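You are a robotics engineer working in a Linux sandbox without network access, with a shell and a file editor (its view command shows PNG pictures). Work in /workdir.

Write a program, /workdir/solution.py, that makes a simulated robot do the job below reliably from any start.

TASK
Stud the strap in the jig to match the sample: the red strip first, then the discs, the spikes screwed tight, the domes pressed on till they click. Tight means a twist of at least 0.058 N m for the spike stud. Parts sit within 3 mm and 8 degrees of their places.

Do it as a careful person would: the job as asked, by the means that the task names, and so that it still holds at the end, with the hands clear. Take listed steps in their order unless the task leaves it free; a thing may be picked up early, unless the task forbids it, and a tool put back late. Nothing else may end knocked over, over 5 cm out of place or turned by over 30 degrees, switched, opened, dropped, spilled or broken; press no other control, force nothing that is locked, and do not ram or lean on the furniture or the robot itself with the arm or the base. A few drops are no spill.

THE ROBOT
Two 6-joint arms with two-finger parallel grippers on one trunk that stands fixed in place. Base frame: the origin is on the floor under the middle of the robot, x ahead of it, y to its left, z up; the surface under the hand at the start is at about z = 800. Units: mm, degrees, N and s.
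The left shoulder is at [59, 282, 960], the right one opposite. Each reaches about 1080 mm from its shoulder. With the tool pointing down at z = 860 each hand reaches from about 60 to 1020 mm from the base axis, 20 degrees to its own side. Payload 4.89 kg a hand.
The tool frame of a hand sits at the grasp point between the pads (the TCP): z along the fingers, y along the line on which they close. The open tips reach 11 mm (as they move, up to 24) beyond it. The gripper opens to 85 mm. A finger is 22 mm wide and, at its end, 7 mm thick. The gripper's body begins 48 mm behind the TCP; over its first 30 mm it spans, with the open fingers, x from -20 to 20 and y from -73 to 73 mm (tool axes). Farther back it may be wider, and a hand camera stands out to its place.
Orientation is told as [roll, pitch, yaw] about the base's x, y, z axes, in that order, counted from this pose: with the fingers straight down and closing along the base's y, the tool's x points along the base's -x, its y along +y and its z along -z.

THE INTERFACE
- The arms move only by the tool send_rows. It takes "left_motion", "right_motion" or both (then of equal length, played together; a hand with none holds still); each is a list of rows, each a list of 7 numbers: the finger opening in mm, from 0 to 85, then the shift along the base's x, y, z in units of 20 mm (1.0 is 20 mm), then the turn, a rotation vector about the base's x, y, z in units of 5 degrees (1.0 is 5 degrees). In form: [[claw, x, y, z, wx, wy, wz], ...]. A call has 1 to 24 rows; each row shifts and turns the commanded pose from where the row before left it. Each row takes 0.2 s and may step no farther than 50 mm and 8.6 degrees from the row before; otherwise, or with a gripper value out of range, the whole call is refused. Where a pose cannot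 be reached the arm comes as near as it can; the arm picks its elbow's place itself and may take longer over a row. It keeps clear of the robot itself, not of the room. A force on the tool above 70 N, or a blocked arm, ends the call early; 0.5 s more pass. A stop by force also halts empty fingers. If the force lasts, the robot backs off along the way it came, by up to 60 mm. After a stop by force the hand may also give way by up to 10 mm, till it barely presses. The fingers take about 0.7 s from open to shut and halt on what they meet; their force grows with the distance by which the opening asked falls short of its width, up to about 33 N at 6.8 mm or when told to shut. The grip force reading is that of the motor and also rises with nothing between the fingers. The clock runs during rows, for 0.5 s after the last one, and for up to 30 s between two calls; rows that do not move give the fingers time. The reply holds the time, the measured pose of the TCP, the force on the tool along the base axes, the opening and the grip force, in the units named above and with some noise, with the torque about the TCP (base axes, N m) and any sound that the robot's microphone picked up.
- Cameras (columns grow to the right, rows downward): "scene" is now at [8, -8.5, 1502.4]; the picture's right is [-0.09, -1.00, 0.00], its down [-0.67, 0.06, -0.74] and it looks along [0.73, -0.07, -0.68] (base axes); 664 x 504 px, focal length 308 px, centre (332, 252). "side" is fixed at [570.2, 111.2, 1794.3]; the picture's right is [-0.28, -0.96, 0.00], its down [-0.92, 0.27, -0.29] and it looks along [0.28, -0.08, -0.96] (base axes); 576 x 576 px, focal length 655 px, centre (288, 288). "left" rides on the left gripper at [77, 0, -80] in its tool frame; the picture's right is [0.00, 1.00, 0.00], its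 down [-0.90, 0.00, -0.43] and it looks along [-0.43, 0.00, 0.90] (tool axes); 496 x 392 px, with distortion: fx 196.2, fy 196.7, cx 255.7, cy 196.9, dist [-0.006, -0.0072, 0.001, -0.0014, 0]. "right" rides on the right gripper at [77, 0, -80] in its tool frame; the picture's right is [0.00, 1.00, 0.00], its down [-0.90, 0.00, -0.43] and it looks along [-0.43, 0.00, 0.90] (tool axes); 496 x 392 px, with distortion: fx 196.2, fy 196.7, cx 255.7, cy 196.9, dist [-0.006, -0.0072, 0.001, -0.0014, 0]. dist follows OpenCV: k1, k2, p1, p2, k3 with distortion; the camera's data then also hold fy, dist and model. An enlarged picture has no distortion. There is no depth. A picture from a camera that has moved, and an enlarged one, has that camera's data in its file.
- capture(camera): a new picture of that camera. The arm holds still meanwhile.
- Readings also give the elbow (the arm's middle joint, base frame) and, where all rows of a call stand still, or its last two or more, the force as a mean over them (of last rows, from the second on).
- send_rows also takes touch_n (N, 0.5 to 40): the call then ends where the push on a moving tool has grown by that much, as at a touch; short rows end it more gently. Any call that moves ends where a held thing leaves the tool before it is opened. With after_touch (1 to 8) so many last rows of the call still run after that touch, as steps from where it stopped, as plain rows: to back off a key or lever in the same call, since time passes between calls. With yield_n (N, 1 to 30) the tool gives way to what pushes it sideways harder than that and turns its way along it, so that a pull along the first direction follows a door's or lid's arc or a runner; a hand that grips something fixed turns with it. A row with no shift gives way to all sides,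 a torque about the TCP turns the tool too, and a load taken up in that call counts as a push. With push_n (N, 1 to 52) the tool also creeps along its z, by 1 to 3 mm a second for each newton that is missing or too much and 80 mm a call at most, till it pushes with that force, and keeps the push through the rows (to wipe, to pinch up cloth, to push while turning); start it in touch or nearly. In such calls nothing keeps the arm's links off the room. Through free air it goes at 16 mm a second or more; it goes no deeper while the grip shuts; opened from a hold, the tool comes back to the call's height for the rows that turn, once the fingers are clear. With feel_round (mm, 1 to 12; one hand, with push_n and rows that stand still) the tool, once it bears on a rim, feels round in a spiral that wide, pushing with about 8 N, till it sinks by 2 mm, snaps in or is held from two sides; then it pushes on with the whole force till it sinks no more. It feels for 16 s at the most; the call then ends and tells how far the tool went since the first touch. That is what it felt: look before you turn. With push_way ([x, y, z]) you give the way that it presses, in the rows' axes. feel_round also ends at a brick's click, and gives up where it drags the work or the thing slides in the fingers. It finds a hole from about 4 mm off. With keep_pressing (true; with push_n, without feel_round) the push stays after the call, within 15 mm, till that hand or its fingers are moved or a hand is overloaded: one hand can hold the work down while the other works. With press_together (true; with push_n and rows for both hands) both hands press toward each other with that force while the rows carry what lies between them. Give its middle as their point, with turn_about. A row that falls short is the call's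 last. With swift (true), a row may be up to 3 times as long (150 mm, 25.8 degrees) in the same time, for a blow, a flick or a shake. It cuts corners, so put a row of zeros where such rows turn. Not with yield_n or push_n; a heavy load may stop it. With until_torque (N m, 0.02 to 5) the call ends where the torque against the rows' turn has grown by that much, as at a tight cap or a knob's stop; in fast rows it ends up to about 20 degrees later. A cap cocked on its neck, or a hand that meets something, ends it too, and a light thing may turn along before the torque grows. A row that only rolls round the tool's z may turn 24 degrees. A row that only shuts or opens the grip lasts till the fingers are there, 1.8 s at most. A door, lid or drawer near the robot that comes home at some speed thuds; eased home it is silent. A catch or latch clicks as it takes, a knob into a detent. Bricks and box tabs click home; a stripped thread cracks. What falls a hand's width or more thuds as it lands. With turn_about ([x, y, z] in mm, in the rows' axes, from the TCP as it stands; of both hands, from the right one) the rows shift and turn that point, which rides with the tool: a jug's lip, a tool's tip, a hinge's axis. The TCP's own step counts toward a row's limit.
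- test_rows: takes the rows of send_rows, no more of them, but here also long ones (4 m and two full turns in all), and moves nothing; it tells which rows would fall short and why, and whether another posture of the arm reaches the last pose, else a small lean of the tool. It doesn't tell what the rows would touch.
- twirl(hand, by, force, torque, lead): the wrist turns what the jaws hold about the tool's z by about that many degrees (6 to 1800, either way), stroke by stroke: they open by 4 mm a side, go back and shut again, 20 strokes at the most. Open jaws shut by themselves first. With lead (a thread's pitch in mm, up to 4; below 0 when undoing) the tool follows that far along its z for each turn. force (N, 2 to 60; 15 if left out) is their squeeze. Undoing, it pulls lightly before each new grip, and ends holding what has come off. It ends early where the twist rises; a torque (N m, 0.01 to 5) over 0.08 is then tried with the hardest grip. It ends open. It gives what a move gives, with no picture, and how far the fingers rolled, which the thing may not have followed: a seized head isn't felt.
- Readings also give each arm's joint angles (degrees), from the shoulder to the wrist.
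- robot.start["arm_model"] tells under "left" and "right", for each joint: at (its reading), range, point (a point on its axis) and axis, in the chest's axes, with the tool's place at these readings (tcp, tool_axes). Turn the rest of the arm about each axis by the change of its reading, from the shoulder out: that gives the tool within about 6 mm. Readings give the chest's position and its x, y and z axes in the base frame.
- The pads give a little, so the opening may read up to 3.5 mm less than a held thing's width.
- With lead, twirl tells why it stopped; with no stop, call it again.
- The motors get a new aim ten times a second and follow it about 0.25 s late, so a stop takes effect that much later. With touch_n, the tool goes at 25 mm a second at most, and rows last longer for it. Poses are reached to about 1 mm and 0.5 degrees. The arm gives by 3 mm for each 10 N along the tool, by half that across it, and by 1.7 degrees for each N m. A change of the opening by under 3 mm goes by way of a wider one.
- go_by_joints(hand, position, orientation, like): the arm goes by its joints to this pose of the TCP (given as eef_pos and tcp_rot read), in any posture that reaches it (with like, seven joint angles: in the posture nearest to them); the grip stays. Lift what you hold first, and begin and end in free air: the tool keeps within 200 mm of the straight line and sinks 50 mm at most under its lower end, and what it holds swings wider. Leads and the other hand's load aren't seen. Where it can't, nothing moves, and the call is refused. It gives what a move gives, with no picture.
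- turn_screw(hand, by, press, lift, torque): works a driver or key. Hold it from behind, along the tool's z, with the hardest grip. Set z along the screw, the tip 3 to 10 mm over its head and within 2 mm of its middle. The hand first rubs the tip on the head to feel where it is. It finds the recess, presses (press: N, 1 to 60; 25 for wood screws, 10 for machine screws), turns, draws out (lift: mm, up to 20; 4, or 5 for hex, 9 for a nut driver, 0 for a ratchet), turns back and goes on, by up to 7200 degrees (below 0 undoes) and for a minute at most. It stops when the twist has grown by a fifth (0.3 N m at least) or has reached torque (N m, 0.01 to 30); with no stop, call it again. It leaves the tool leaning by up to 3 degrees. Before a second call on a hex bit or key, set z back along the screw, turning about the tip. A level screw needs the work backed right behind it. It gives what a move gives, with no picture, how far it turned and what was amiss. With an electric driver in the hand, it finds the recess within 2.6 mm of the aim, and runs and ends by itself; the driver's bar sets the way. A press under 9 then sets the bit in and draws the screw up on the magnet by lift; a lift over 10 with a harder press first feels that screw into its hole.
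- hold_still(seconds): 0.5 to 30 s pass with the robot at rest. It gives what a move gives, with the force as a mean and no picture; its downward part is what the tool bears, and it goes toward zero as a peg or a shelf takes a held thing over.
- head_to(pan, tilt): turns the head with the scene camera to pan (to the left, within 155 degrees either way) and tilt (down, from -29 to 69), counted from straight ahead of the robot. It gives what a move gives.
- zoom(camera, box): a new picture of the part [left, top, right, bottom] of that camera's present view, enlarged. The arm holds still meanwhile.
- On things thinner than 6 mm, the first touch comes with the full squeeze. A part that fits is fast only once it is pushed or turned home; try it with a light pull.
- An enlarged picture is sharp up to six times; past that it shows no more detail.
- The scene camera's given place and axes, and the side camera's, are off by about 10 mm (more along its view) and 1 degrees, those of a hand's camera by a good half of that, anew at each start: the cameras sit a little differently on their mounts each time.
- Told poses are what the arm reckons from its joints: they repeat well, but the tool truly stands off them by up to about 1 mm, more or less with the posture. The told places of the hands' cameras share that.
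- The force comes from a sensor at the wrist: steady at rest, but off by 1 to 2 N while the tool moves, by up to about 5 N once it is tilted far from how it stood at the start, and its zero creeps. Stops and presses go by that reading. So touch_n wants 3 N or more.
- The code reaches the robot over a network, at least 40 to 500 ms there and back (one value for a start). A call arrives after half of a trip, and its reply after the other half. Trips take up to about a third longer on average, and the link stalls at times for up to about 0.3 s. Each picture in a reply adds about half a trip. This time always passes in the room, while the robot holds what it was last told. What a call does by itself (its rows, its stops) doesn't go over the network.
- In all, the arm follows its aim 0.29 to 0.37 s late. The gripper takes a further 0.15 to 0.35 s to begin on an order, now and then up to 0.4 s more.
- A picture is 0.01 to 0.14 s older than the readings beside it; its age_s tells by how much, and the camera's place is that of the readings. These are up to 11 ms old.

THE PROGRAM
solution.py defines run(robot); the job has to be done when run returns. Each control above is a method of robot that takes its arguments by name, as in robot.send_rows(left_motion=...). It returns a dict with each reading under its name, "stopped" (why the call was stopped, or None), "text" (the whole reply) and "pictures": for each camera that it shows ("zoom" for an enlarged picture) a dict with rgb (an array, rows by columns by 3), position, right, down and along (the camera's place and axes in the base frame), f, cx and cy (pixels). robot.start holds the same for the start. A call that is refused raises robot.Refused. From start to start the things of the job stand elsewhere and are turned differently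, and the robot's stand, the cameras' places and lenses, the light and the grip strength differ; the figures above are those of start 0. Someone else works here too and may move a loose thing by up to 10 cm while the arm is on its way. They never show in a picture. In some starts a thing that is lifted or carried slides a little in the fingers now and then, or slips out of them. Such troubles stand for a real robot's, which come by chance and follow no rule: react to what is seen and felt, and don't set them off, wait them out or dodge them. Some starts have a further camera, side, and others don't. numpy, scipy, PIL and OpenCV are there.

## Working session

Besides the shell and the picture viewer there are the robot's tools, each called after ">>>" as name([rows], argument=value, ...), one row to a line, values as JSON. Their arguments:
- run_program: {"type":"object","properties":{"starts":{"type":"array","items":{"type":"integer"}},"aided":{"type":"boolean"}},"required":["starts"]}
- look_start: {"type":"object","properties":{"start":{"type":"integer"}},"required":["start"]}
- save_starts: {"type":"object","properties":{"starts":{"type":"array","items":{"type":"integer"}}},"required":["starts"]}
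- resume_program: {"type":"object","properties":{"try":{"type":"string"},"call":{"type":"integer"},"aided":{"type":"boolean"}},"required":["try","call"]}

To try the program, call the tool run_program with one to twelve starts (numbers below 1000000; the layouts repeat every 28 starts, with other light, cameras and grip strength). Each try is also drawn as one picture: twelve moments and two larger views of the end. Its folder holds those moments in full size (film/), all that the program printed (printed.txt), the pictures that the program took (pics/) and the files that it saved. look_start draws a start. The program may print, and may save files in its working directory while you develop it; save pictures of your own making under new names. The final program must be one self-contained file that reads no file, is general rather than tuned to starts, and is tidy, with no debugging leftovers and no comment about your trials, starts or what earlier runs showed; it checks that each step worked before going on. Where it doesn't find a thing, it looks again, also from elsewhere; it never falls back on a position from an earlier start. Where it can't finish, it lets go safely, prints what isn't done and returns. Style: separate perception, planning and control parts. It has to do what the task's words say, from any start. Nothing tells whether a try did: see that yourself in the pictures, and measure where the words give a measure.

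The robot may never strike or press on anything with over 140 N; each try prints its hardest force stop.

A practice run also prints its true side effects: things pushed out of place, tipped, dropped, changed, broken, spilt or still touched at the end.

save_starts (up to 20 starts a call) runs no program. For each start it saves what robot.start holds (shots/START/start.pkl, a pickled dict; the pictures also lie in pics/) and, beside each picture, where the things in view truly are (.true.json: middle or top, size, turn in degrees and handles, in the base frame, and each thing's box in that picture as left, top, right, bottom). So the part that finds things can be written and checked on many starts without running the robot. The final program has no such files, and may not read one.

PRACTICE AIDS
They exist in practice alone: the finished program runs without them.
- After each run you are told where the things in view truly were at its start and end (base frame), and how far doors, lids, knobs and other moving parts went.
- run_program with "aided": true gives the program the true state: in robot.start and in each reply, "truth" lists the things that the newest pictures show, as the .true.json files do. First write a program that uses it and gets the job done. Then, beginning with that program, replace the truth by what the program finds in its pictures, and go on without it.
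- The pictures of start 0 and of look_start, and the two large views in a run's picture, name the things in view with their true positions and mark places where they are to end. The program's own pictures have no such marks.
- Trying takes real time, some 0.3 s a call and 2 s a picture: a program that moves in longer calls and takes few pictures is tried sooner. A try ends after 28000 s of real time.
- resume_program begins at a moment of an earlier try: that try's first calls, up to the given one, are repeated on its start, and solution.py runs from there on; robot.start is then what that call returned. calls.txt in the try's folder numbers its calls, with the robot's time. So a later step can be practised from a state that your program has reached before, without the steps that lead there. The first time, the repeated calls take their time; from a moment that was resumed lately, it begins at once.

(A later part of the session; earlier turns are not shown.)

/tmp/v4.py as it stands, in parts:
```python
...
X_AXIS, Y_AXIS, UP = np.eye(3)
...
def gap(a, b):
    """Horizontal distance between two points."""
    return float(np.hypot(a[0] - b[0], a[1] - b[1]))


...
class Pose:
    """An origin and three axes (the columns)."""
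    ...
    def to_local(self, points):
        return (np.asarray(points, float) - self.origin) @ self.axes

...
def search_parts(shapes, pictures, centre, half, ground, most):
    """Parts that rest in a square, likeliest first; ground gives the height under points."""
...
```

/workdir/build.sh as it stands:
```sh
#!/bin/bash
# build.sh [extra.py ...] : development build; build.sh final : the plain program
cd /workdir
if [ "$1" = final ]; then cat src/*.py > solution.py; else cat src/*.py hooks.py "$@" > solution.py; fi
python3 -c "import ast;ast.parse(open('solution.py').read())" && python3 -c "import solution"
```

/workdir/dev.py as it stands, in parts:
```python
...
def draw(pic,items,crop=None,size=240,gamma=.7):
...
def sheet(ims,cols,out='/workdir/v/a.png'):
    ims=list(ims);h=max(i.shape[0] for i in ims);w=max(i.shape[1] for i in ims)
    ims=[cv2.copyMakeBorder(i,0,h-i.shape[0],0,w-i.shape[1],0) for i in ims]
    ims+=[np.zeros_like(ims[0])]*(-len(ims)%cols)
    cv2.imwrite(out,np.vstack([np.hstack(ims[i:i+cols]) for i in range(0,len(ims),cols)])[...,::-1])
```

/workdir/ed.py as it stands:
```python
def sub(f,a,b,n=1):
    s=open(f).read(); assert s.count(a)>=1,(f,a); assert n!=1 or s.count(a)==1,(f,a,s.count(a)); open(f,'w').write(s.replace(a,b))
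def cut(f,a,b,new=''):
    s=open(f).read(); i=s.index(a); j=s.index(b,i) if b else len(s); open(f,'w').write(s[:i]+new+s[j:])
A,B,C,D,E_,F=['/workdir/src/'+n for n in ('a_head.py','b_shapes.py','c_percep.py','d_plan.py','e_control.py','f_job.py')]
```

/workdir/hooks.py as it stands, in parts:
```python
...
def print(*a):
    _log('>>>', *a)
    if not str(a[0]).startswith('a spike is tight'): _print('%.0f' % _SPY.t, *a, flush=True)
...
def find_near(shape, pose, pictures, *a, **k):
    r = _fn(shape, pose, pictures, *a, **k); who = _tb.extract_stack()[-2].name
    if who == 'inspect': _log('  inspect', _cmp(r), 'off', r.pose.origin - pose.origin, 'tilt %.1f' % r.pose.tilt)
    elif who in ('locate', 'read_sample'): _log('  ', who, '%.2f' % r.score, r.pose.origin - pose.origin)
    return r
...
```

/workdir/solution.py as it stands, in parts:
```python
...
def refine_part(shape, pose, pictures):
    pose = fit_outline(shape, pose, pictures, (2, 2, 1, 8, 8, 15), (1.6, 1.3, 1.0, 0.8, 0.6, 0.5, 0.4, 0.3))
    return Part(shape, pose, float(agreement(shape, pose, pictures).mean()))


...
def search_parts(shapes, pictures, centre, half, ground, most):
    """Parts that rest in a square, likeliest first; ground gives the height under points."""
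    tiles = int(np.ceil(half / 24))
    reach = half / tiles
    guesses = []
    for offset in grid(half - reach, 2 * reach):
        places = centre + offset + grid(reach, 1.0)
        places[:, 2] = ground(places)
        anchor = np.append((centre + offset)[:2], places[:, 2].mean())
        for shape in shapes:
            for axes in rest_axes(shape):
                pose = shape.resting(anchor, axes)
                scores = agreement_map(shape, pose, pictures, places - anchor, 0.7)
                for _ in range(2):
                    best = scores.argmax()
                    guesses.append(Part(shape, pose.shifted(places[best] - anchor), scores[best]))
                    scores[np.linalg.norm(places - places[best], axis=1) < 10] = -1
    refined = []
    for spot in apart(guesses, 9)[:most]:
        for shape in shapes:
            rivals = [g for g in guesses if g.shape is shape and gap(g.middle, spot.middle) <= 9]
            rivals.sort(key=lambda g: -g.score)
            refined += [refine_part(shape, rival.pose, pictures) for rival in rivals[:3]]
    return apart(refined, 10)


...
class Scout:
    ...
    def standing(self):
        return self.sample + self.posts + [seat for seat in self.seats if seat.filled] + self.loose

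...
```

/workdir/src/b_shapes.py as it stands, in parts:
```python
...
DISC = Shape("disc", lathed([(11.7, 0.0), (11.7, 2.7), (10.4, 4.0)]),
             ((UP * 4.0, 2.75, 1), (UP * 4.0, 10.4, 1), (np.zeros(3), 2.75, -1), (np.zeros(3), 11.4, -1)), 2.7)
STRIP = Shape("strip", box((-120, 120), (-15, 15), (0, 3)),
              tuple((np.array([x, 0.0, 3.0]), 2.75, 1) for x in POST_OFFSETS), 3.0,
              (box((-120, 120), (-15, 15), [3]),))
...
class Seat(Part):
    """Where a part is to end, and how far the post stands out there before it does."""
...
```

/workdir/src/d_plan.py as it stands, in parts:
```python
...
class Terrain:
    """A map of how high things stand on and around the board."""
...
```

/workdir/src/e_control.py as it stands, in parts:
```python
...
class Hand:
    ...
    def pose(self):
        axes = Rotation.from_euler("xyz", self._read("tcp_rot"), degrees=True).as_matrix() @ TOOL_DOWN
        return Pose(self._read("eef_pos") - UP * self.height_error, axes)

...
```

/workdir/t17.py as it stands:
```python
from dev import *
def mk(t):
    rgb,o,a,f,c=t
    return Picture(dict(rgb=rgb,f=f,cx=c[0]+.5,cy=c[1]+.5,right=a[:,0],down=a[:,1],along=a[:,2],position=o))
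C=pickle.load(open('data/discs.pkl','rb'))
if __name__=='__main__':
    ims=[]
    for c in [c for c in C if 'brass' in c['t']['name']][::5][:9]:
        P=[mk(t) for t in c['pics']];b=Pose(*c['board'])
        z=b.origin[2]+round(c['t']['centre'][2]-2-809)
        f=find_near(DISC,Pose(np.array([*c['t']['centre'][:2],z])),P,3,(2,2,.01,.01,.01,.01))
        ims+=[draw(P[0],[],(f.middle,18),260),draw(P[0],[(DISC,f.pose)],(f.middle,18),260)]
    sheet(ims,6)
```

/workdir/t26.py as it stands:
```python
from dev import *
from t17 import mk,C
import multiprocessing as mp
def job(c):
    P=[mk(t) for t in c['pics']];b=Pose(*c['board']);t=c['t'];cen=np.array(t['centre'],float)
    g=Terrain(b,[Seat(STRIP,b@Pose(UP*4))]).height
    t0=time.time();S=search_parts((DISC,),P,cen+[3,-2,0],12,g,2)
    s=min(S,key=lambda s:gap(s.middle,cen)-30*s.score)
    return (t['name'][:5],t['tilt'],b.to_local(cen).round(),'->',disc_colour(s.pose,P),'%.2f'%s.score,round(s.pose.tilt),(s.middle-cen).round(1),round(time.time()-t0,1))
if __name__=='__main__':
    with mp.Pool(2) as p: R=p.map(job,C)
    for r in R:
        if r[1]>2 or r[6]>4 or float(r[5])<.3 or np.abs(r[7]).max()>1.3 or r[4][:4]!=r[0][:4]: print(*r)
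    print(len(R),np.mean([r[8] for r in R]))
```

View /workdir/v/a.png

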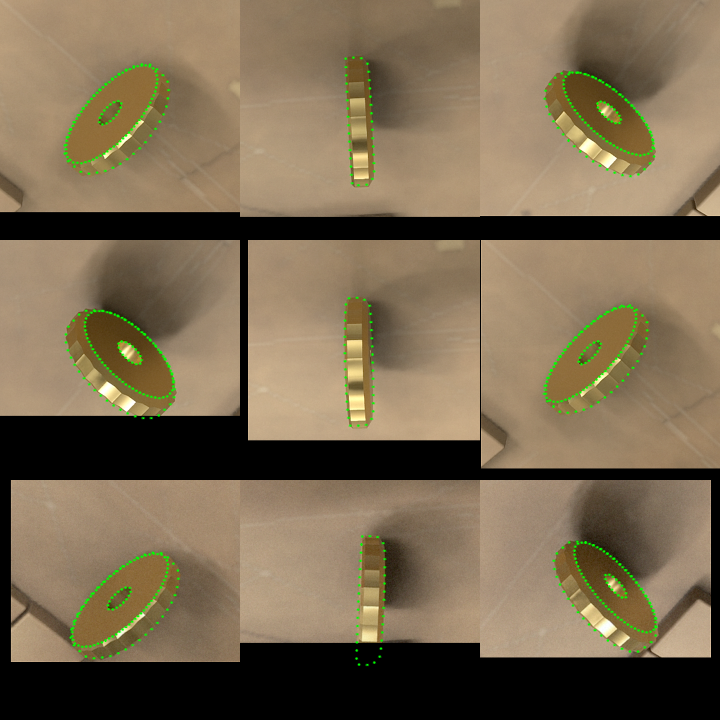

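```bash
cd /workdir && cp -r src src_v5 && timeout 280 python3 t26.py | tail -12; timeout 280 python3 t34.py | tail -32 | cut -c1-190; ./build.sh final
```

```text
teal  21 [-24.   0.  15.] -> teal 0.38 21 [-1.1 -0.3 -0.5] 0.8
teal  20 [-27.   7.  15.] -> teal 0.40 21 [ 0.1  0.4 -0.2] 0.6
teal  20 [-27.   7.  15.] -> teal 0.44 20 [ 0.4  0.7 -0.9] 0.7
brass 0 [200.  40.  11.] -> brass 0.44 0 [-0.1 -0.  -1.4] 0.7
brass 0 [-103.    1.   10.] -> brass 0.43 1 [-0.4 -0.1 -1.5] 0.5
teal  0 [34. -1.  9.] -> teal 0.29 2 [-0.   0.4  0.2] 1.1
teal  170 [-58.  29.   7.] -> teal 0.33 172 [-0.8  0.4 -0.8] 1.5
teal  170 [-58.  29.   7.] -> teal 0.31 173 [-0.7  0.3 -1.3] 0.8
teal  180 [-34.   0.  10.] -> teal 0.31 177 [-0.5 -0.2 -1. ] 0.5
teal  0 [-35.  -1.   8.] -> teal 0.29 2 [ 0.8 -0.3  0.7] 0.6
brass 0 [-103.    0.    8.] -> brass 0.23 179 [ 0.2 -1.1 -0.5] 0.6
107 0.8981308411214953
5 flip [-387.  170.] -9 180 -170 0.3s right lean 30 head -0 hold 1.4 tipz -8.2 at [-387.  173.   18.] cost 11.8 -> [-270.   90.] tilt 90 head 0 toollean 60 fall 6.6
5 flip [-203.  133.] -9 180 119 0.3s right lean 30 head -0 hold 1.4 tipz -8.2 at [-203.  137.   18.] cost 11.9 -> [-210.   90.] tilt 90 head 0 toollean 60 fall 6.6
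5 flip [-371.  -98.] -9 180 -67 0.4s right lean 30 head -0 hold 1.4 tipz -8.2 at [-371.  -95.   18.] cost 12.4 -> [-270.  -90.] tilt 90 head 120 toollean 60 fall 6.6
5 flip [-202.   52.] 0 180 43 0.2s right lean 30 head 15 hold 1.4 tipz 0.5 at [-203.   55.   27.] cost 11.4 -> [-195.   45.] tilt 90 head 0 toollean 60 fall 6.6
5 flip [-386. -160.] -9 180 102 0.5s right lean 30 head -0 hold 1.4 tipz -8.2 at [-386. -157.   18.] cost 12.7 -> [-270.  -90.] tilt 90 head 120 toollean 60 fall 6.6
5 flip [-78. 164.] -9 180 -132 0.2s left lean 30 head -30 hold 1.4 tipz -8.2 at [-76. 167.  18.] cost 12.7 -> [-45.  90.] tilt 90 head 0 toollean 60 fall 6.6
5 flip [-347.  124.] -9 180 158 0.2s right lean 30 head -0 hold 1.4 tipz -8.2 at [-347.  127.   18.] cost 11.4 -> [-270.   90.] tilt 90 head 0 toollean 60 fall 6.6
9 spike [ 20. 137.] -9 107 67 9.4s PUSH right way [-1.  0.] lean 15 tipz -7.0 cost 104.4
9 spike [-16.  12.] 7 90 -33 0.5s PUSH right way [-0. -1.] lean 0 tipz 8.0 cost 102.9
9 dome [-321. -102.] -9 90 -138 0.4s PUSH left way [-0. -1.] lean 0 tipz -7.7 cost 101.2
9 dome [312. 128.] -9 90 173 0.3s None
9 spike [302. 159.] -9 90 137 0.5s PUSH right way [-0. -1.] lean 10 tipz -6.4 cost 103.8
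11 spike [72. 83.] 0 90 -94 0.5s PUSH right way [0. 1.] lean 17 tipz 1.9 cost 106.3
11 spike [-134.  170.] -9 107 107 4.7s PUSH left way [-0. -1.] lean 32 tipz -6.9 cost 105.6
11 spike [-106.  151.] -9 107 106 4.5s PUSH left way [ 0.97 -0.26] lean 20 tipz -7.6 cost 105.4
11 dome [129. 163.] -9 90 -33 0.6s PUSH right way [-0. -1.] lean 40 tipz -6.1 cost 107.2
210 1 8
```

```bash
cd /workdir && cat > t37.py <<'E'
from dev import *
from t17 import mk,C
ims=[]
for c in C:
    b=Pose(*c['board']);t=c['t'];cen=np.array(t['centre'],float)
    if 'brass' in t['name'] and gap(b.to_local(cen),[-103,0,0])<1.2 and b.to_local(cen)[2]<8.6:
        P=[mk(x) for x in c['pics']];g=Terrain(b,[Seat(STRIP,b@Pose(UP*4))]).height
        S=search_parts((DISC,),P,cen+[3,-2,0],12,g,2)
        up=find_near(DISC,Pose(cen-UP*2),P,4,(2,2,3,4,4,2),heights=(0,2,4))
        print({k:v for k,v in c.items() if k not in('pics','t','board')},len(P),[(round(s.score,2),round(s.pose.tilt)) for s in S],round(up.score,2),round(up.pose.tilt))
        if S[0].pose.tilt>90: ims+=[draw(p,[],(cen,20)) for p in P]+[draw(p,[(DISC,up.pose)],(cen,20)) for p in P]
sheet(ims,len(ims)//2)
E
python3 t37.py
```

```text
{'s': 22, 'i': 49, 'caller': 'inspect', 'target': array([835.84, 111.79, 818.51])} 2 [(0.23, 179)] 0.39 1
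```

View /workdir/v/a.png

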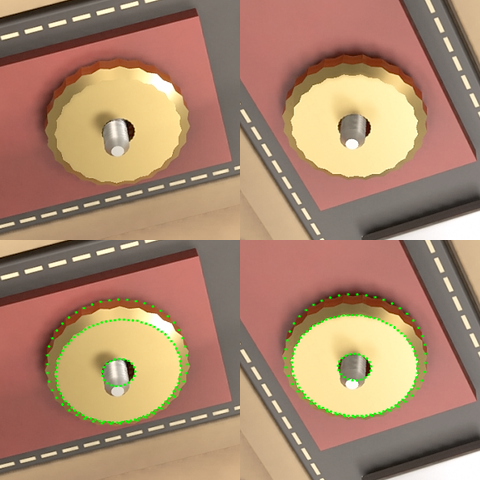

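```bash
cd /workdir && python3 - <<'E'
from ed import *
sub(C,'''            refined += [refine_part(shape, rival.pose, pictures) for rival in rivals[:3]]
''','''            standing = [rival for rival in rivals[3:] if rival.pose.tilt < 1.0]
            refined += [refine_part(shape, rival.pose, pictures) for rival in rivals[:3] + standing[:1]]
''')
E
./build.sh final; python3 chk.py; timeout 280 python3 t26.py | tail -6; cp src/* src_v5/; md5sum solution.py
```

```text
undefined set()
attrs ['HALF', 'Refused', 'T', 'all', 'any', 'append', 'argmax', 'argmin', 'as_matrix', 'as_rotvec', 'astype', 'clip', 'copy', 'from_euler', 'from_matrix', 'from_rotvec', 'get', 'imag', 'index', 'join', 'max', 'mean', 'min', 'norm', 'prod', 'random', 'real', 'remove', 'reshape', 'solve', 'sort', 'start', 'sum', 'values', 'x']
unused ['__matmul__']
teal  0 [34. -1.  9.] -> teal 0.29 2 [-0.   0.4  0.2] 0.6
teal  170 [-58.  29.   7.] -> teal 0.33 172 [-0.8  0.4 -0.8] 0.9
teal  170 [-58.  29.   7.] -> teal 0.31 173 [-0.7  0.3 -1.3] 1.1
teal  180 [-34.   0.  10.] -> teal 0.31 177 [-0.5 -0.2 -1. ] 0.8
teal  0 [-35.  -1.   8.] -> teal 0.29 2 [ 0.8 -0.3  0.7] 0.7
107 1.061682242990654
d7a5f998b6c72174b0488b76c6699af5  solution.py
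```

>>> run_program(starts=[56,68,69,70,71,72,74,75,76,77,80,82], aided=false)

```text
start 56: the program ran to its end; ended at 1378 s after 975 calls; force stops 0; side effects: none; picture: runs/023_start56/film.png
truly, at the start (base frame, mm): red leather strip middle [915.0, -40.0, 818.0], turned 90.0 degrees; brass concho disc middle [875.0, -240.0, 819.0], turned -90.0 degrees; teal concho disc middle [875.0, -300.0, 819.0], turned -90.0 degrees; teal concho disc middle [800.0, -240.0, 819.0], turned -90.0 degrees; brass concho disc middle [800.0, -300.0, 819.0], turned -90.0 degrees; spike stud middle [814.0, 264.0, 822.0], turned -114.0 degrees; spike stud middle [760.0, 316.0, 813.0], turned 125.0 degrees; spike stud middle [861.0, 314.0, 814.0], turned 67.0 degrees; spike stud middle [819.0, 301.0, 814.0], turned 99.0 degrees; dome stud middle [933.0, 261.0, 816.0], turned -58.0 degrees; dome stud middle [781.0, 236.0, 816.0], turned -110.0 degrees; dome stud middle [719.0, 203.0, 816.0], turned -137.0 degrees; pencil middle [550.0, -280.0, 804.0], turned -22.0 degrees; tape measure middle [576.0, 297.0, 808.0], its own corners [[522.0, 555.0, 812.0], [644.0, -66.0, 816.0], [644.0, -65.0, 800.0], [522.0, 544.0, 800.0]], 50% lying open; red tie string middle [358.0, -246.0, 801.0]; jacket picture sheet middle [446.0, 397.0, 800.0], its own corners [[302.0, 451.0, 800.0], [375.0, 259.0, 800.0], [590.0, 342.0, 800.0], [517.0, 534.0, 800.0]], 100% lying open
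truly, at the end (base frame, mm): red leather strip middle [836.0, -40.0, 814.0], turned 90.0 degrees; brass concho disc middle [835.0, 62.0, 818.0], turned -75.0 degrees; teal concho disc middle [836.0, -75.0, 818.0], turned -76.0 degrees; teal concho disc middle [836.0, -7.0, 818.0], turned -75.0 degrees; brass concho disc middle [837.0, -143.0, 818.0], turned -75.0 degrees; spike stud middle [836.0, -74.0, 833.0], turned -19.0 degrees; spike stud middle [836.0, -6.0, 833.0], turned -31.0 degrees; spike stud middle [836.0, 62.0, 833.0], turned -156.0 degrees; spike stud middle [836.0, -142.0, 833.0], turned -148.0 degrees; dome stud middle [836.0, -108.0, 823.0], turned -153.0 degrees; dome stud middle [836.0, -40.0, 823.0], turned -153.0 degrees; dome stud middle [836.0, 28.0, 823.0], turned -168.0 degrees; amber ballpoint pen middle [544.0, 572.0, 804.0], turned -7.0 degrees; foil wrapped pen middle [541.0, 562.0, 805.0], turned -8.0 degrees; capped marker middle [420.0, -480.0, 810.0], turned -28.0 degrees; large cream card middle [427.0, -485.0, 800.0], turned -90.0 degrees
a spike is tight: it stood up to 0.070 N m
a spike is tight: it stood up to 0.070 N m
a spike is tight: it stood up to 0.070 N m
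a spike is tight: it stood up to 0.070 N m
setback: the left hand was stopped on its way
the strap is studded like the sample

start 68: the program ran to its end; ended at 1255 s after 745 calls; force stops 0; side effects: none; picture: runs/023_start68/film.png
truly, at the start (base frame, mm): red leather strip middle [915.0, -90.0, 818.0], turned 90.0 degrees; brass concho disc middle [875.0, -290.0, 819.0], turned -90.0 degrees; teal concho disc middle [875.0, -350.0, 819.0], turned -90.0 degrees; teal concho disc middle [800.0, -290.0, 819.0], turned -90.0 degrees; brass concho disc middle [800.0, -350.0, 819.0], turned -90.0 degrees; spike stud middle [949.0, 131.0, 822.0], turned -129.0 degrees; spike stud middle [747.0, 277.0, 813.0], turned -104.0 degrees; spike stud middle [770.0, 237.0, 813.0], turned -8.0 degrees; spike stud middle [803.0, 122.0, 822.0], turned 48.0 degrees; dome stud middle [862.0, 269.0, 807.0], turned -144.0 degrees; dome stud middle [744.0, 162.0, 816.0], turned 121.0 degrees; dome stud middle [938.0, 60.0, 816.0], turned -100.0 degrees; tape measure middle [576.0, 247.0, 808.0], its own corners [[521.0, 505.0, 812.0], [644.0, -116.0, 816.0], [644.0, -115.0, 800.0], [522.0, 494.0, 800.0]], 50% lying open; pencil middle [550.0, -330.0, 804.0], turned -22.0 degrees; jacket picture sheet middle [446.0, 347.0, 800.0], its own corners [[302.0, 401.0, 800.0], [375.0, 209.0, 800.0], [590.0, 293.0, 800.0], [517.0, 484.0, 800.0]], 100% lying open; red tie string middle [358.0, -296.0, 801.0]
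truly, at the end (base frame, mm): red leather strip middle [833.0, -91.0, 814.0], turned 90.0 degrees; brass concho disc middle [834.0, 10.0, 818.0], turned -76.0 degrees; teal concho disc middle [832.0, -126.0, 818.0], turned -73.0 degrees; teal concho disc middle [833.0, -58.0, 818.0], turned -76.0 degrees; brass concho disc middle [834.0, -194.0, 818.0], turned -89.0 degrees; spike stud middle [833.0, -125.0, 833.0], turned 9.0 degrees; spike stud middle [833.0, 11.0, 833.0], turned 20.0 degrees; spike stud middle [833.0, -57.0, 833.0], turned -175.0 degrees; spike stud middle [833.0, -193.0, 833.0], turned -137.0 degrees; dome stud middle [833.0, -91.0, 823.0], turned -118.0 degrees; dome stud middle [833.0, -23.0, 823.0], turned 90.0 degrees; dome stud middle [833.0, -159.0, 823.0], turned -152.0 degrees; capped marker middle [420.0, -530.0, 810.0], turned -28.0 degrees; large cream card middle [427.0, -535.0, 800.0], turned -90.0 degrees; amber ballpoint pen middle [544.0, 522.0, 804.0], turned -7.0 degrees; foil wrapped pen middle [541.0, 512.0, 805.0], turned -8.0 degrees
a spike is tight: it stood up to 0.070 N m
a spike is tight: it stood up to 0.070 N m
a spike is tight: it stood up to 0.070 N m
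a spike is tight: it stood up to 0.070 N m
the strap is studded like the sample

start 69: the program ran to its end; ended at 1241 s after 751 calls; force stops 0; side effects: none; picture: runs/023_start69/film.png
truly, at the start (base frame, mm): red leather strip middle [535.0, 90.0, 818.0], turned -90.0 degrees; brass concho disc middle [575.0, 290.0, 819.0], turned 90.0 degrees; teal concho disc middle [575.0, 350.0, 819.0], turned 90.0 degrees; teal concho disc middle [650.0, 290.0, 819.0], turned 90.0 degrees; brass concho disc middle [650.0, 350.0, 819.0], turned 90.0 degrees; spike stud middle [613.0, -73.0, 822.0], turned 133.0 degrees; spike stud middle [555.0, -214.0, 822.0], turned 160.0 degrees; spike stud middle [575.0, -108.0, 822.0], turned -72.0 degrees; spike stud middle [664.0, -136.0, 822.0], turned -170.0 degrees; dome stud middle [550.0, -267.0, 808.0], turned -43.0 degrees; dome stud middle [697.0, -96.0, 816.0], turned -119.0 degrees; dome stud middle [732.0, -150.0, 816.0], turned 158.0 degrees; blank pattern card middle [533.0, -413.0, 801.0], turned 91.0 degrees; waist strap middle [615.0, 90.0, 817.0], turned -90.0 degrees; studding board middle [615.0, 90.0, 810.0], turned -90.0 degrees; iron pattern weight middle [540.0, 450.0, 824.0], turned 90.0 degrees
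truly, at the end (base frame, mm): red leather strip middle [615.0, 90.0, 814.0], turned -90.0 degrees; brass concho disc middle [614.0, -11.0, 818.0], turned 77.0 degrees; teal concho disc middle [614.0, 125.0, 818.0], turned 74.0 degrees; teal concho disc middle [615.0, 57.0, 818.0], turned 75.0 degrees; brass concho disc middle [615.0, 192.0, 818.0], turned 67.0 degrees; spike stud middle [615.0, 125.0, 833.0], turned -4.0 degrees; spike stud middle [615.0, 57.0, 833.0], turned -32.0 degrees; spike stud middle [615.0, 193.0, 833.0], turned 101.0 degrees; spike stud middle [614.0, -11.0, 833.0], turned 37.0 degrees; dome stud middle [615.0, 23.0, 823.0], turned -13.0 degrees; dome stud middle [615.0, 159.0, 823.0], turned -134.0 degrees; dome stud middle [615.0, 91.0, 823.0], turned -172.0 degrees; pen pot middle [550.0, 590.0, 849.0], turned 90.0 degrees; iron pattern weight middle [540.0, 450.0, 824.0], turned 90.0 degrees; iron pattern weight middle [615.0, 495.0, 824.0], turned 90.0 degrees; blank pattern card middle [533.0, -413.0, 801.0], turned 91.0 degrees
a spike is tight: it stood up to 0.070 N m
a spike is tight: it stood up to 0.070 N m
a spike is tight: it stood up to 0.070 N m
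a spike is tight: it stood up to 0.070 N m
the strap is studded like the sample

start 70: the program ran to its end; ended at 491 s after 310 calls; force stops 0; side effects: none; picture: runs/023_start70/film.png
truly, at the start (base frame, mm): red leather strip middle [485.0, 40.0, 818.0], turned -90.0 degrees; brass concho disc middle [525.0, 240.0, 819.0], turned 90.0 degrees; teal concho disc middle [525.0, 300.0, 819.0], turned 90.0 degrees; teal concho disc middle [600.0, 240.0, 819.0], turned 90.0 degrees; brass concho disc middle [600.0, 300.0, 819.0], turned 90.0 degrees; spike stud middle [679.0, -294.0, 813.0], turned 106.0 degrees; spike stud middle [485.0, -245.0, 822.0], turned 34.0 degrees; spike stud middle [681.0, -187.0, 822.0], turned -31.0 degrees; spike stud middle [530.0, -224.0, 822.0], turned 135.0 degrees; dome stud middle [568.0, -234.0, 816.0], turned 29.0 degrees; dome stud middle [678.0, -133.0, 816.0], turned -87.0 degrees; dome stud middle [495.0, -149.0, 816.0], turned 27.0 degrees; blank pattern card middle [563.0, -465.0, 801.0], turned 90.0 degrees; waist strap middle [565.0, 40.0, 817.0], turned -90.0 degrees; pocket flap pattern middle [810.0, -429.0, 804.0], turned 90.0 degrees; studding board middle [565.0, 40.0, 810.0], turned -90.0 degrees
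truly, at the end (base frame, mm): red leather strip middle [566.0, 40.0, 814.0], turned -90.0 degrees; brass concho disc middle [525.0, 240.0, 819.0], turned 90.0 degrees; teal concho disc middle [525.0, 300.0, 819.0], turned 90.0 degrees; teal concho disc middle [600.0, 240.0, 819.0], turned 90.0 degrees; brass concho disc middle [600.0, 300.0, 819.0], turned 90.0 degrees; spike stud middle [679.0, -294.0, 813.0], turned 106.0 degrees; spike stud middle [485.0, -245.0, 822.0], turned 34.0 degrees; spike stud middle [681.0, -187.0, 822.0], turned -31.0 degrees; spike stud middle [530.0, -224.0, 822.0], turned 135.0 degrees; dome stud middle [568.0, -234.0, 816.0], turned 29.0 degrees; dome stud middle [678.0, -133.0, 816.0], turned -87.0 degrees; dome stud middle [495.0, -149.0, 816.0], turned 27.0 degrees; pen pot middle [500.0, 540.0, 849.0], turned 90.0 degrees; blank pattern card middle [563.0, -465.0, 801.0], turned 90.0 degrees; iron pattern weight middle [565.0, 445.0, 824.0], turned 90.0 degrees; iron pattern weight middle [490.0, 400.0, 824.0], turned 90.0 degrees
setback: the strip does not sit on its seat
setback: there is no strip that a hand can get at
setback: there is no strip that a hand can get at
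setback: there is no strip that a hand can get at
setback: there is no strip that a hand can get at
setback: there is no strip that a hand can get at
gave up: a strip could not be mounted
not done: strip, disc, spike, dome, disc, spike, dome, disc, spike, dome, disc, spike

start 71: the program ran to its end; ended at 1306 s after 747 calls; force stops 0; side effects: none; picture: runs/023_start71/film.png
truly, at the start (base frame, mm): red leather strip middle [915.0, -40.0, 818.0], turned 90.0 degrees; brass concho disc middle [875.0, -240.0, 819.0], turned -90.0 degrees; teal concho disc middle [875.0, -300.0, 819.0], turned -90.0 degrees; teal concho disc middle [800.0, -240.0, 819.0], turned -90.0 degrees; brass concho disc middle [800.0, -300.0, 819.0], turned -90.0 degrees; spike stud middle [844.0, 320.0, 814.0], turned -67.0 degrees; spike stud middle [910.0, 123.0, 822.0], turned 30.0 degrees; spike stud middle [851.0, 272.0, 813.0], turned 139.0 degrees; spike stud middle [777.0, 176.0, 822.0], turned 109.0 degrees; dome stud middle [917.0, 153.0, 816.0], turned -172.0 degrees; dome stud middle [787.0, 230.0, 816.0], turned 97.0 degrees; dome stud middle [679.0, 218.0, 807.0], turned 107.0 degrees; pencil middle [550.0, -280.0, 804.0], turned -22.0 degrees; rubber stamp middle [720.0, -410.0, 839.0], turned -65.0 degrees; eraser middle [600.0, -400.0, 806.0], turned -40.0 degrees; tape measure middle [576.0, 297.0, 808.0], its own corners [[522.0, 555.0, 812.0], [644.0, -66.0, 816.0], [644.0, -65.0, 800.0], [522.0, 544.0, 800.0]], 50% lying open
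truly, at the end (base frame, mm): red leather strip middle [835.0, -40.0, 814.0], turned 90.0 degrees; brass concho disc middle [834.0, 63.0, 818.0], turned -76.0 degrees; teal concho disc middle [835.0, -6.0, 818.0], turned -64.0 degrees; teal concho disc middle [836.0, -74.0, 818.0], turned -76.0 degrees; brass concho disc middle [835.0, -142.0, 818.0], turned -74.0 degrees; spike stud middle [835.0, 63.0, 833.0], turned 68.0 degrees; spike stud middle [835.0, -73.0, 833.0], turned -128.0 degrees; spike stud middle [835.0, -141.0, 833.0], turned -20.0 degrees; spike stud middle [835.0, -5.0, 833.0], turned -101.0 degrees; dome stud middle [835.0, -107.0, 823.0], turned 145.0 degrees; dome stud middle [835.0, -39.0, 823.0], turned 127.0 degrees; dome stud middle [835.0, 29.0, 823.0], turned 122.0 degrees; amber ballpoint pen middle [544.0, 572.0, 804.0], turned -7.0 degrees; foil wrapped pen middle [541.0, 562.0, 805.0], turned -8.0 degrees; capped marker middle [420.0, -480.0, 810.0], turned -28.0 degrees; curved wooden ruler middle [620.0, 720.0, 804.0], turned -90.0 degrees
setback: the disc did not come up with the fingers
a spike is tight: it stood up to 0.070 N m
a spike is tight: it stood up to 0.070 N m
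a spike is tight: it stood up to 0.070 N m
a spike is tight: it stood up to 0.070 N m
the strap is studded like the sample

start 72: the program ran to its end; ended at 1251 s after 813 calls; force stops 0; side effects: none; picture: runs/023_start72/film.png
truly, at the start (base frame, mm): red leather strip middle [915.0, 10.0, 818.0], turned 90.0 degrees; brass concho disc middle [875.0, -190.0, 819.0], turned -90.0 degrees; teal concho disc middle [875.0, -250.0, 819.0], turned -90.0 degrees; teal concho disc middle [800.0, -190.0, 819.0], turned -90.0 degrees; brass concho disc middle [800.0, -250.0, 819.0], turned -90.0 degrees; spike stud middle [842.0, 218.0, 822.0], turned -34.0 degrees; spike stud middle [791.0, 232.0, 822.0], turned -156.0 degrees; spike stud middle [916.0, 217.0, 822.0], turned -160.0 degrees; spike stud middle [710.0, 339.0, 813.0], turned 105.0 degrees; dome stud middle [907.0, 336.0, 807.0], turned -25.0 degrees; dome stud middle [747.0, 275.0, 816.0], turned 55.0 degrees; dome stud middle [887.0, 206.0, 816.0], turned -91.0 degrees; tape measure middle [576.0, 347.0, 808.0], its own corners [[521.0, 605.0, 812.0], [644.0, -16.0, 816.0], [644.0, -15.0, 800.0], [522.0, 594.0, 800.0]], 50% lying open; pencil middle [550.0, -230.0, 804.0], turned -22.0 degrees; pocket flap pattern middle [590.0, 479.0, 804.0], turned -90.0 degrees; pocket facing pattern middle [608.0, 521.0, 802.0], turned -90.0 degrees
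truly, at the end (base frame, mm): red leather strip middle [836.0, 12.0, 814.0], turned 90.0 degrees; brass concho disc middle [836.0, 114.0, 818.0], turned -61.0 degrees; teal concho disc middle [836.0, -21.0, 818.0], turned -77.0 degrees; teal concho disc middle [835.0, 47.0, 818.0], turned -76.0 degrees; brass concho disc middle [835.0, -89.0, 818.0], turned -76.0 degrees; spike stud middle [836.0, 114.0, 833.0], turned 73.0 degrees; spike stud middle [836.0, 46.0, 833.0], turned -26.0 degrees; spike stud middle [835.0, -22.0, 833.0], turned -33.0 degrees; spike stud middle [835.0, -90.0, 833.0], turned 32.0 degrees; dome stud middle [835.0, -56.0, 823.0], turned -79.0 degrees; dome stud middle [836.0, 80.0, 823.0], turned 10.0 degrees; dome stud middle [836.0, 12.0, 823.0], turned -76.0 degrees; foil wrapped pen middle [541.0, 612.0, 805.0], turned -8.0 degrees; amber ballpoint pen middle [544.0, 622.0, 804.0], turned -7.0 degrees; card trimming middle [368.0, 546.0, 800.0], its own corners [[287.0, 630.0, 800.0], [370.0, 533.0, 801.0], [457.0, 471.0, 801.0], [442.0, 489.0, 801.0]], 100% lying open; waist tab pattern middle [605.0, 522.0, 803.0], turned -90.0 degrees
a spike is tight: it stood up to 0.070 N m
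a spike is tight: it stood up to 0.070 N m
setback: the left hand was stopped on its way
a spike is tight: it stood up to 0.070 N m
a spike is tight: it stood up to 0.070 N m
setback: the left hand was stopped on its way
the strap is studded like the sample

start 74: the program ran to its end; ended at 1245 s after 764 calls; force stops 0; side effects: none; picture: runs/023_start74/film.png
truly, at the start (base frame, mm): red leather strip middle [915.0, -140.0, 818.0], turned 90.0 degrees; brass concho disc middle [875.0, -340.0, 819.0], turned -90.0 degrees; teal concho disc middle [875.0, -400.0, 819.0], turned -90.0 degrees; teal concho disc middle [800.0, -340.0, 819.0], turned -90.0 degrees; brass concho disc middle [800.0, -400.0, 819.0], turned -90.0 degrees; spike stud middle [839.0, 121.0, 822.0], turned 42.0 degrees; spike stud middle [904.0, 30.0, 822.0], turned 124.0 degrees; spike stud middle [651.0, 179.0, 813.0], turned 22.0 degrees; spike stud middle [936.0, 132.0, 822.0], turned -40.0 degrees; dome stud middle [825.0, 161.0, 816.0], turned -40.0 degrees; dome stud middle [807.0, 87.0, 816.0], turned 57.0 degrees; dome stud middle [940.0, 215.0, 807.0], turned -151.0 degrees; pencil middle [550.0, -380.0, 804.0], turned -22.0 degrees; tape measure middle [576.0, 197.0, 808.0], its own corners [[522.0, 455.0, 812.0], [644.0, -166.0, 816.0], [644.0, -165.0, 800.0], [522.0, 444.0, 800.0]], 50% lying open; red tie string middle [358.0, -346.0, 801.0]; jacket picture sheet middle [446.0, 297.0, 800.0], its own corners [[302.0, 351.0, 800.0], [375.0, 159.0, 800.0], [590.0, 242.0, 800.0], [517.0, 434.0, 800.0]], 100% lying open
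truly, at the end (base frame, mm): red leather strip middle [835.0, -141.0, 814.0], turned 90.0 degrees; brass concho disc middle [836.0, -39.0, 818.0], turned -75.0 degrees; teal concho disc middle [836.0, -175.0, 818.0], turned -63.0 degrees; teal concho disc middle [836.0, -107.0, 818.0], turned -73.0 degrees; brass concho disc middle [835.0, -242.0, 818.0], turned -75.0 degrees; spike stud middle [836.0, -243.0, 833.0], turned 169.0 degrees; spike stud middle [836.0, -107.0, 833.0], turned -104.0 degrees; spike stud middle [836.0, -39.0, 833.0], turned 158.0 degrees; spike stud middle [836.0, -175.0, 833.0], turned 79.0 degrees; dome stud middle [836.0, -141.0, 823.0], turned -35.0 degrees; dome stud middle [836.0, -209.0, 823.0], turned 87.0 degrees; dome stud middle [836.0, -73.0, 823.0], turned 146.0 degrees; capped marker middle [420.0, -580.0, 810.0], turned -28.0 degrees; large cream card middle [427.0, -585.0, 800.0], turned -90.0 degrees; small cream card middle [417.0, -578.0, 801.0], turned -90.0 degrees; curved wooden ruler middle [620.0, 620.0, 804.0], turned -90.0 degrees
a spike is tight: it stood up to 0.070 N m
a spike is tight: it stood up to 0.070 N m
a spike is tight: it stood up to 0.070 N m
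a spike is tight: it stood up to 0.070 N m
the strap is studded like the sample

start 75: the program ran to its end; ended at 1286 s after 692 calls; force stops 0; side effects: none; picture: runs/023_start75/film.png
truly, at the start (base frame, mm): red leather strip middle [915.0, 60.0, 818.0], turned 90.0 degrees; brass concho disc middle [875.0, -140.0, 819.0], turned -90.0 degrees; teal concho disc middle [875.0, -200.0, 819.0], turned -90.0 degrees; teal concho disc middle [800.0, -140.0, 819.0], turned -90.0 degrees; brass concho disc middle [800.0, -200.0, 819.0], turned -90.0 degrees; spike stud middle [882.0, 228.0, 822.0], turned -2.0 degrees; spike stud middle [674.0, 339.0, 813.0], turned 84.0 degrees; spike stud middle [880.0, 146.0, 822.0], turned 173.0 degrees; spike stud middle [848.0, 261.0, 822.0], turned -68.0 degrees; dome stud middle [901.0, 348.0, 816.0], turned -89.0 degrees; dome stud middle [888.0, 392.0, 807.0], turned 103.0 degrees; dome stud middle [936.0, 337.0, 816.0], turned -107.0 degrees; tape measure middle [576.0, 397.0, 808.0], its own corners [[521.0, 655.0, 812.0], [644.0, 34.0, 816.0], [644.0, 35.0, 800.0], [522.0, 644.0, 800.0]], 50% lying open; jacket picture sheet middle [446.0, 497.0, 800.0], its own corners [[302.0, 551.0, 800.0], [375.0, 359.0, 800.0], [590.0, 443.0, 800.0], [517.0, 634.0, 800.0]], 100% lying open; pocket flap pattern middle [590.0, 529.0, 804.0], turned -90.0 degrees; pencil middle [550.0, -180.0, 804.0], turned -22.0 degrees
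truly, at the end (base frame, mm): red leather strip middle [834.0, 61.0, 814.0], turned 90.0 degrees; brass concho disc middle [834.0, 164.0, 818.0], turned -65.0 degrees; teal concho disc middle [833.0, 28.0, 818.0], turned -76.0 degrees; teal concho disc middle [835.0, 96.0, 818.0], turned -66.0 degrees; brass concho disc middle [833.0, -40.0, 818.0], turned -76.0 degrees; spike stud middle [834.0, 95.0, 833.0], turned 126.0 degrees; spike stud middle [834.0, 163.0, 833.0], turned 106.0 degrees; spike stud middle [834.0, -41.0, 833.0], turned -68.0 degrees; spike stud middle [834.0, 27.0, 833.0], turned 9.0 degrees; dome stud middle [834.0, 61.0, 823.0], turned -135.0 degrees; dome stud middle [834.0, 129.0, 823.0], turned -17.0 degrees; dome stud middle [834.0, -7.0, 823.0], turned -167.0 degrees; foil wrapped pen middle [541.0, 662.0, 805.0], turned -8.0 degrees; amber ballpoint pen middle [544.0, 672.0, 804.0], turned -7.0 degrees; card trimming middle [368.0, 596.0, 800.0], its own corners [[287.0, 680.0, 800.0], [370.0, 583.0, 801.0], [457.0, 521.0, 801.0], [442.0, 539.0, 801.0]], 100% lying open; waist tab pattern middle [605.0, 572.0, 803.0], turned -90.0 degrees
a spike is tight: it stood up to 0.070 N m
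a spike is tight: it stood up to 0.070 N m
a spike is tight: it stood up to 0.070 N m
a spike is tight: it stood up to 0.070 N m
the strap is studded like the sample

start 76: the program ran to its end; ended at 1241 s after 775 calls; force stops 0; side effects: none; picture: runs/023_start76/film.png
truly, at the start (base frame, mm): red leather strip middle [915.0, -40.0, 818.0], turned 90.0 degrees; brass concho disc middle [875.0, -240.0, 819.0], turned -90.0 degrees; teal concho disc middle [875.0, -300.0, 819.0], turned -90.0 degrees; teal concho disc middle [800.0, -240.0, 819.0], turned -90.0 degrees; brass concho disc middle [800.0, -300.0, 819.0], turned -90.0 degrees; spike stud middle [946.0, 293.0, 806.0], turned -177.0 degrees; spike stud middle [811.0, 283.0, 813.0], turned -42.0 degrees; spike stud middle [858.0, 127.0, 822.0], turned -73.0 degrees; spike stud middle [906.0, 162.0, 822.0], turned 147.0 degrees; dome stud middle [941.0, 322.0, 807.0], turned 90.0 degrees; dome stud middle [787.0, 221.0, 816.0], turned 139.0 degrees; dome stud middle [710.0, 286.0, 807.0], turned 1.0 degrees; pencil middle [550.0, -280.0, 804.0], turned -22.0 degrees; eraser middle [600.0, -400.0, 806.0], turned -40.0 degrees; red tie string middle [358.0, -246.0, 801.0]; rubber stamp middle [720.0, -410.0, 839.0], turned -65.0 degrees
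truly, at the end (base frame, mm): red leather strip middle [833.0, -37.0, 814.0], turned 90.0 degrees; brass concho disc middle [834.0, 66.0, 818.0], turned -75.0 degrees; teal concho disc middle [833.0, -70.0, 818.0], turned -76.0 degrees; teal concho disc middle [834.0, -2.0, 818.0], turned -74.0 degrees; brass concho disc middle [834.0, -139.0, 818.0], turned -73.0 degrees; spike stud middle [834.0, -139.0, 833.0], turned -162.0 degrees; spike stud middle [834.0, -3.0, 833.0], turned 176.0 degrees; spike stud middle [834.0, -71.0, 833.0], turned 26.0 degrees; spike stud middle [834.0, 65.0, 833.0], turned -64.0 degrees; dome stud middle [834.0, 31.0, 823.0], turned 15.0 degrees; dome stud middle [834.0, -37.0, 823.0], turned 93.0 degrees; dome stud middle [834.0, -105.0, 823.0], turned -1.0 degrees; amber ballpoint pen middle [544.0, 572.0, 804.0], turned -7.0 degrees; foil wrapped pen middle [541.0, 562.0, 805.0], turned -8.0 degrees; capped marker middle [420.0, -480.0, 810.0], turned -28.0 degrees; curved wooden ruler middle [620.0, 720.0, 804.0], turned -90.0 degrees
a spike is tight: it stood up to 0.070 N m
a spike is tight: it stood up to 0.070 N m
a spike is tight: it stood up to 0.070 N m
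a spike is tight: it stood up to 0.070 N m
setback: the dome would not go on its post
the strap is studded like the sample

start 77: the program ran to its end; ended at 1373 s after 778 calls; force stops 0; side effects: none; picture: runs/023_start77/film.png
truly, at the start (base frame, mm): red leather strip middle [915.0, 10.0, 818.0], turned 90.0 degrees; brass concho disc middle [875.0, -190.0, 819.0], turned -90.0 degrees; teal concho disc middle [875.0, -250.0, 819.0], turned -90.0 degrees; teal concho disc middle [800.0, -190.0, 819.0], turned -90.0 degrees; brass concho disc middle [800.0, -250.0, 819.0], turned -90.0 degrees; spike stud middle [799.0, 337.0, 813.0], turned -115.0 degrees; spike stud middle [933.0, 261.0, 822.0], turned -93.0 degrees; spike stud middle [934.0, 159.0, 822.0], turned 104.0 degrees; spike stud middle [751.0, 302.0, 822.0], turned 136.0 degrees; dome stud middle [938.0, 393.0, 808.0], turned -162.0 degrees; dome stud middle [860.0, 239.0, 816.0], turned -104.0 degrees; dome stud middle [945.0, 333.0, 807.0], turned -66.0 degrees; tape measure middle [576.0, 347.0, 808.0], its own corners [[521.0, 605.0, 812.0], [644.0, -16.0, 816.0], [644.0, -15.0, 800.0], [522.0, 594.0, 800.0]], 50% lying open; pencil middle [550.0, -230.0, 804.0], turned -22.0 degrees; jacket picture sheet middle [446.0, 447.0, 800.0], its own corners [[302.0, 501.0, 800.0], [375.0, 309.0, 800.0], [590.0, 393.0, 800.0], [517.0, 584.0, 800.0]], 100% lying open; white armhole pattern middle [365.0, 147.0, 800.0], turned -90.0 degrees
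truly, at the end (base frame, mm): red leather strip middle [836.0, 12.0, 814.0], turned 90.0 degrees; brass concho disc middle [836.0, 114.0, 818.0], turned -60.0 degrees; teal concho disc middle [836.0, -21.0, 818.0], turned -75.0 degrees; teal concho disc middle [837.0, 47.0, 818.0], turned -74.0 degrees; brass concho disc middle [836.0, -89.0, 818.0], turned -60.0 degrees; spike stud middle [836.0, -22.0, 833.0], turned -82.0 degrees; spike stud middle [836.0, 114.0, 833.0], turned 42.0 degrees; spike stud middle [835.0, -90.0, 833.0], turned -125.0 degrees; spike stud middle [836.0, 46.0, 833.0], turned -95.0 degrees; dome stud middle [836.0, 80.0, 823.0], turned 137.0 degrees; dome stud middle [836.0, 12.0, 823.0], turned -149.0 degrees; dome stud middle [835.0, -56.0, 823.0], turned -102.0 degrees; foil wrapped pen middle [541.0, 612.0, 805.0], turned -8.0 degrees; amber ballpoint pen middle [544.0, 622.0, 804.0], turned -7.0 degrees; card trimming middle [368.0, 546.0, 800.0], its own corners [[287.0, 630.0, 800.0], [370.0, 533.0, 801.0], [457.0, 471.0, 801.0], [442.0, 489.0, 801.0]], 100% lying open; waist tab pattern middle [605.0, 522.0, 803.0], turned -90.0 degrees
a spike is tight: it stood up to 0.070 N m
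a spike is tight: it stood up to 0.070 N m
a spike is tight: it stood up to 0.070 N m
a spike is tight: it stood up to 0.070 N m
setback: the dome would not go on its post
the strap is studded like the sample

start 80: the program ran to its end; ended at 1173 s after 762 calls; force stops 0; side effects: none; picture: runs/023_start80/film.png
truly, at the start (base frame, mm): red leather strip middle [915.0, 60.0, 818.0], turned 90.0 degrees; brass concho disc middle [875.0, -140.0, 819.0], turned -90.0 degrees; teal concho disc middle [875.0, -200.0, 819.0], turned -90.0 degrees; teal concho disc middle [800.0, -140.0, 819.0], turned -90.0 degrees; brass concho disc middle [800.0, -200.0, 819.0], turned -90.0 degrees; spike stud middle [749.0, 363.0, 822.0], turned 48.0 degrees; spike stud middle [794.0, 270.0, 822.0], turned -75.0 degrees; spike stud middle [881.0, 218.0, 822.0], turned 177.0 degrees; spike stud middle [836.0, 340.0, 822.0], turned 159.0 degrees; dome stud middle [780.0, 314.0, 816.0], turned -3.0 degrees; dome stud middle [938.0, 261.0, 816.0], turned 54.0 degrees; dome stud middle [927.0, 219.0, 816.0], turned 88.0 degrees; tape measure middle [576.0, 397.0, 808.0], its own corners [[521.0, 655.0, 812.0], [644.0, 34.0, 816.0], [644.0, 35.0, 800.0], [522.0, 644.0, 800.0]], 50% lying open; pocket flap pattern middle [590.0, 529.0, 804.0], turned -90.0 degrees; pocket facing pattern middle [608.0, 571.0, 802.0], turned -90.0 degrees; waist tab pattern middle [605.0, 572.0, 803.0], turned -90.0 degrees
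truly, at the end (base frame, mm): red leather strip middle [835.0, 60.0, 814.0], turned 90.0 degrees; brass concho disc middle [835.0, 162.0, 818.0], turned -65.0 degrees; teal concho disc middle [834.0, 26.0, 818.0], turned -76.0 degrees; teal concho disc middle [835.0, 94.0, 818.0], turned -84.0 degrees; brass concho disc middle [834.0, -42.0, 818.0], turned -76.0 degrees; spike stud middle [835.0, 162.0, 833.0], turned -170.0 degrees; spike stud middle [834.0, -42.0, 833.0], turned 52.0 degrees; spike stud middle [834.0, 26.0, 833.0], turned -49.0 degrees; spike stud middle [835.0, 94.0, 833.0], turned -64.0 degrees; dome stud middle [835.0, 60.0, 823.0], turned -66.0 degrees; dome stud middle [834.0, -8.0, 823.0], turned 9.0 degrees; dome stud middle [835.0, 128.0, 823.0], turned 103.0 degrees; foil wrapped pen middle [541.0, 662.0, 805.0], turned -8.0 degrees; amber ballpoint pen middle [544.0, 672.0, 804.0], turned -7.0 degrees; card trimming middle [368.0, 596.0, 800.0], its own corners [[287.0, 680.0, 800.0], [370.0, 583.0, 801.0], [457.0, 521.0, 801.0], [442.0, 539.0, 801.0]], 100% lying open; waist tab pattern middle [605.0, 572.0, 803.0], turned -90.0 degrees
a spike is tight: it stood up to 0.070 N m
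a spike is tight: it stood up to 0.070 N m
a spike is tight: it stood up to 0.070 N m
a spike is tight: it stood up to 0.070 N m
setback: a dome is no longer where it was
the strap is studded like the sample

start 82: the program ran to its end; ended at 1103 s after 703 calls; force stops 0; side effects: none; picture: runs/023_start82/film.png
truly, at the start (base frame, mm): red leather strip middle [915.0, -90.0, 818.0], turned 90.0 degrees; brass concho disc middle [875.0, -290.0, 819.0], turned -90.0 degrees; teal concho disc middle [875.0, -350.0, 819.0], turned -90.0 degrees; teal concho disc middle [800.0, -290.0, 819.0], turned -90.0 degrees; brass concho disc middle [800.0, -350.0, 819.0], turned -90.0 degrees; spike stud middle [878.0, 207.0, 822.0], turned 58.0 degrees; spike stud middle [847.0, 128.0, 822.0], turned 14.0 degrees; spike stud middle [821.0, 265.0, 814.0], turned -122.0 degrees; spike stud middle [928.0, 176.0, 822.0], turned 54.0 degrees; dome stud middle [829.0, 237.0, 807.0], turned -113.0 degrees; dome stud middle [796.0, 209.0, 816.0], turned -135.0 degrees; dome stud middle [895.0, 111.0, 816.0], turned 150.0 degrees; pencil middle [550.0, -330.0, 804.0], turned -22.0 degrees; red tie string middle [358.0, -296.0, 801.0]; tape measure middle [576.0, 247.0, 808.0], its own corners [[522.0, 505.0, 812.0], [644.0, -116.0, 816.0], [644.0, -115.0, 800.0], [522.0, 494.0, 800.0]], 50% lying open; pocket flap pattern middle [590.0, 379.0, 804.0], turned -90.0 degrees
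truly, at the end (base frame, mm): red leather strip middle [835.0, -90.0, 814.0], turned 90.0 degrees; brass concho disc middle [834.0, 13.0, 818.0], turned -76.0 degrees; teal concho disc middle [835.0, -124.0, 818.0], turned -72.0 degrees; teal concho disc middle [834.0, -55.0, 818.0], turned -74.0 degrees; brass concho disc middle [835.0, -192.0, 818.0], turned -90.0 degrees; spike stud middle [834.0, 12.0, 833.0], turned -169.0 degrees; spike stud middle [834.0, -56.0, 833.0], turned 158.0 degrees; spike stud middle [834.0, -192.0, 833.0], turned 35.0 degrees; spike stud middle [834.0, -124.0, 833.0], turned 124.0 degrees; dome stud middle [834.0, -22.0, 823.0], turned -83.0 degrees; dome stud middle [834.0, -90.0, 823.0], turned -179.0 degrees; dome stud middle [834.0, -158.0, 823.0], turned 141.0 degrees; capped marker middle [420.0, -530.0, 810.0], turned -28.0 degrees; amber ballpoint pen middle [544.0, 522.0, 804.0], turned -7.0 degrees; large cream card middle [427.0, -535.0, 800.0], turned -90.0 degrees; foil wrapped pen middle [541.0, 512.0, 805.0], turned -8.0 degrees
a spike is tight: it stood up to 0.070 N m
a spike is tight: it stood up to 0.070 N m
a spike is tight: it stood up to 0.070 N m
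a spike is tight: it stood up to 0.070 N m
the strap is studded like the sample
```

```bash
cd /workdir; ls runs/023_start70; ls runs/023_start70/pics | grep png | wc -l; cut -c1-150 runs/023_start70/calls.txt | head -5; ls runs/023_start70/pics | head; cat runs/023_start70/pics/$(ls runs/023_start70/pics | grep json | sed -n 12p)
```

```text
calls.txt
film
film.png
pics
printed.txt
solution.py
158
1 3.9 s send_rows
2 6.9 s send_rows
3 8.4 s head_to
4 8.8 s capture
5 14.4 s send_rows
000_left.json
000_left.png
000_right.json
000_right.png
000_scene.json
000_scene.png
000_side.json
000_side.png
005_scene.json
005_scene.png
{"position": [500.9, 51.4, 968.4], "right": [-0.4969, 0.8678, 0.0053], "down": [0.7826, 0.4455, 0.4349], "along": [0.3751, 0.2202, -0.9004], "f": 553.2, "cx": 249.2, "cy": 182.6, "age_s": 0.022}
```

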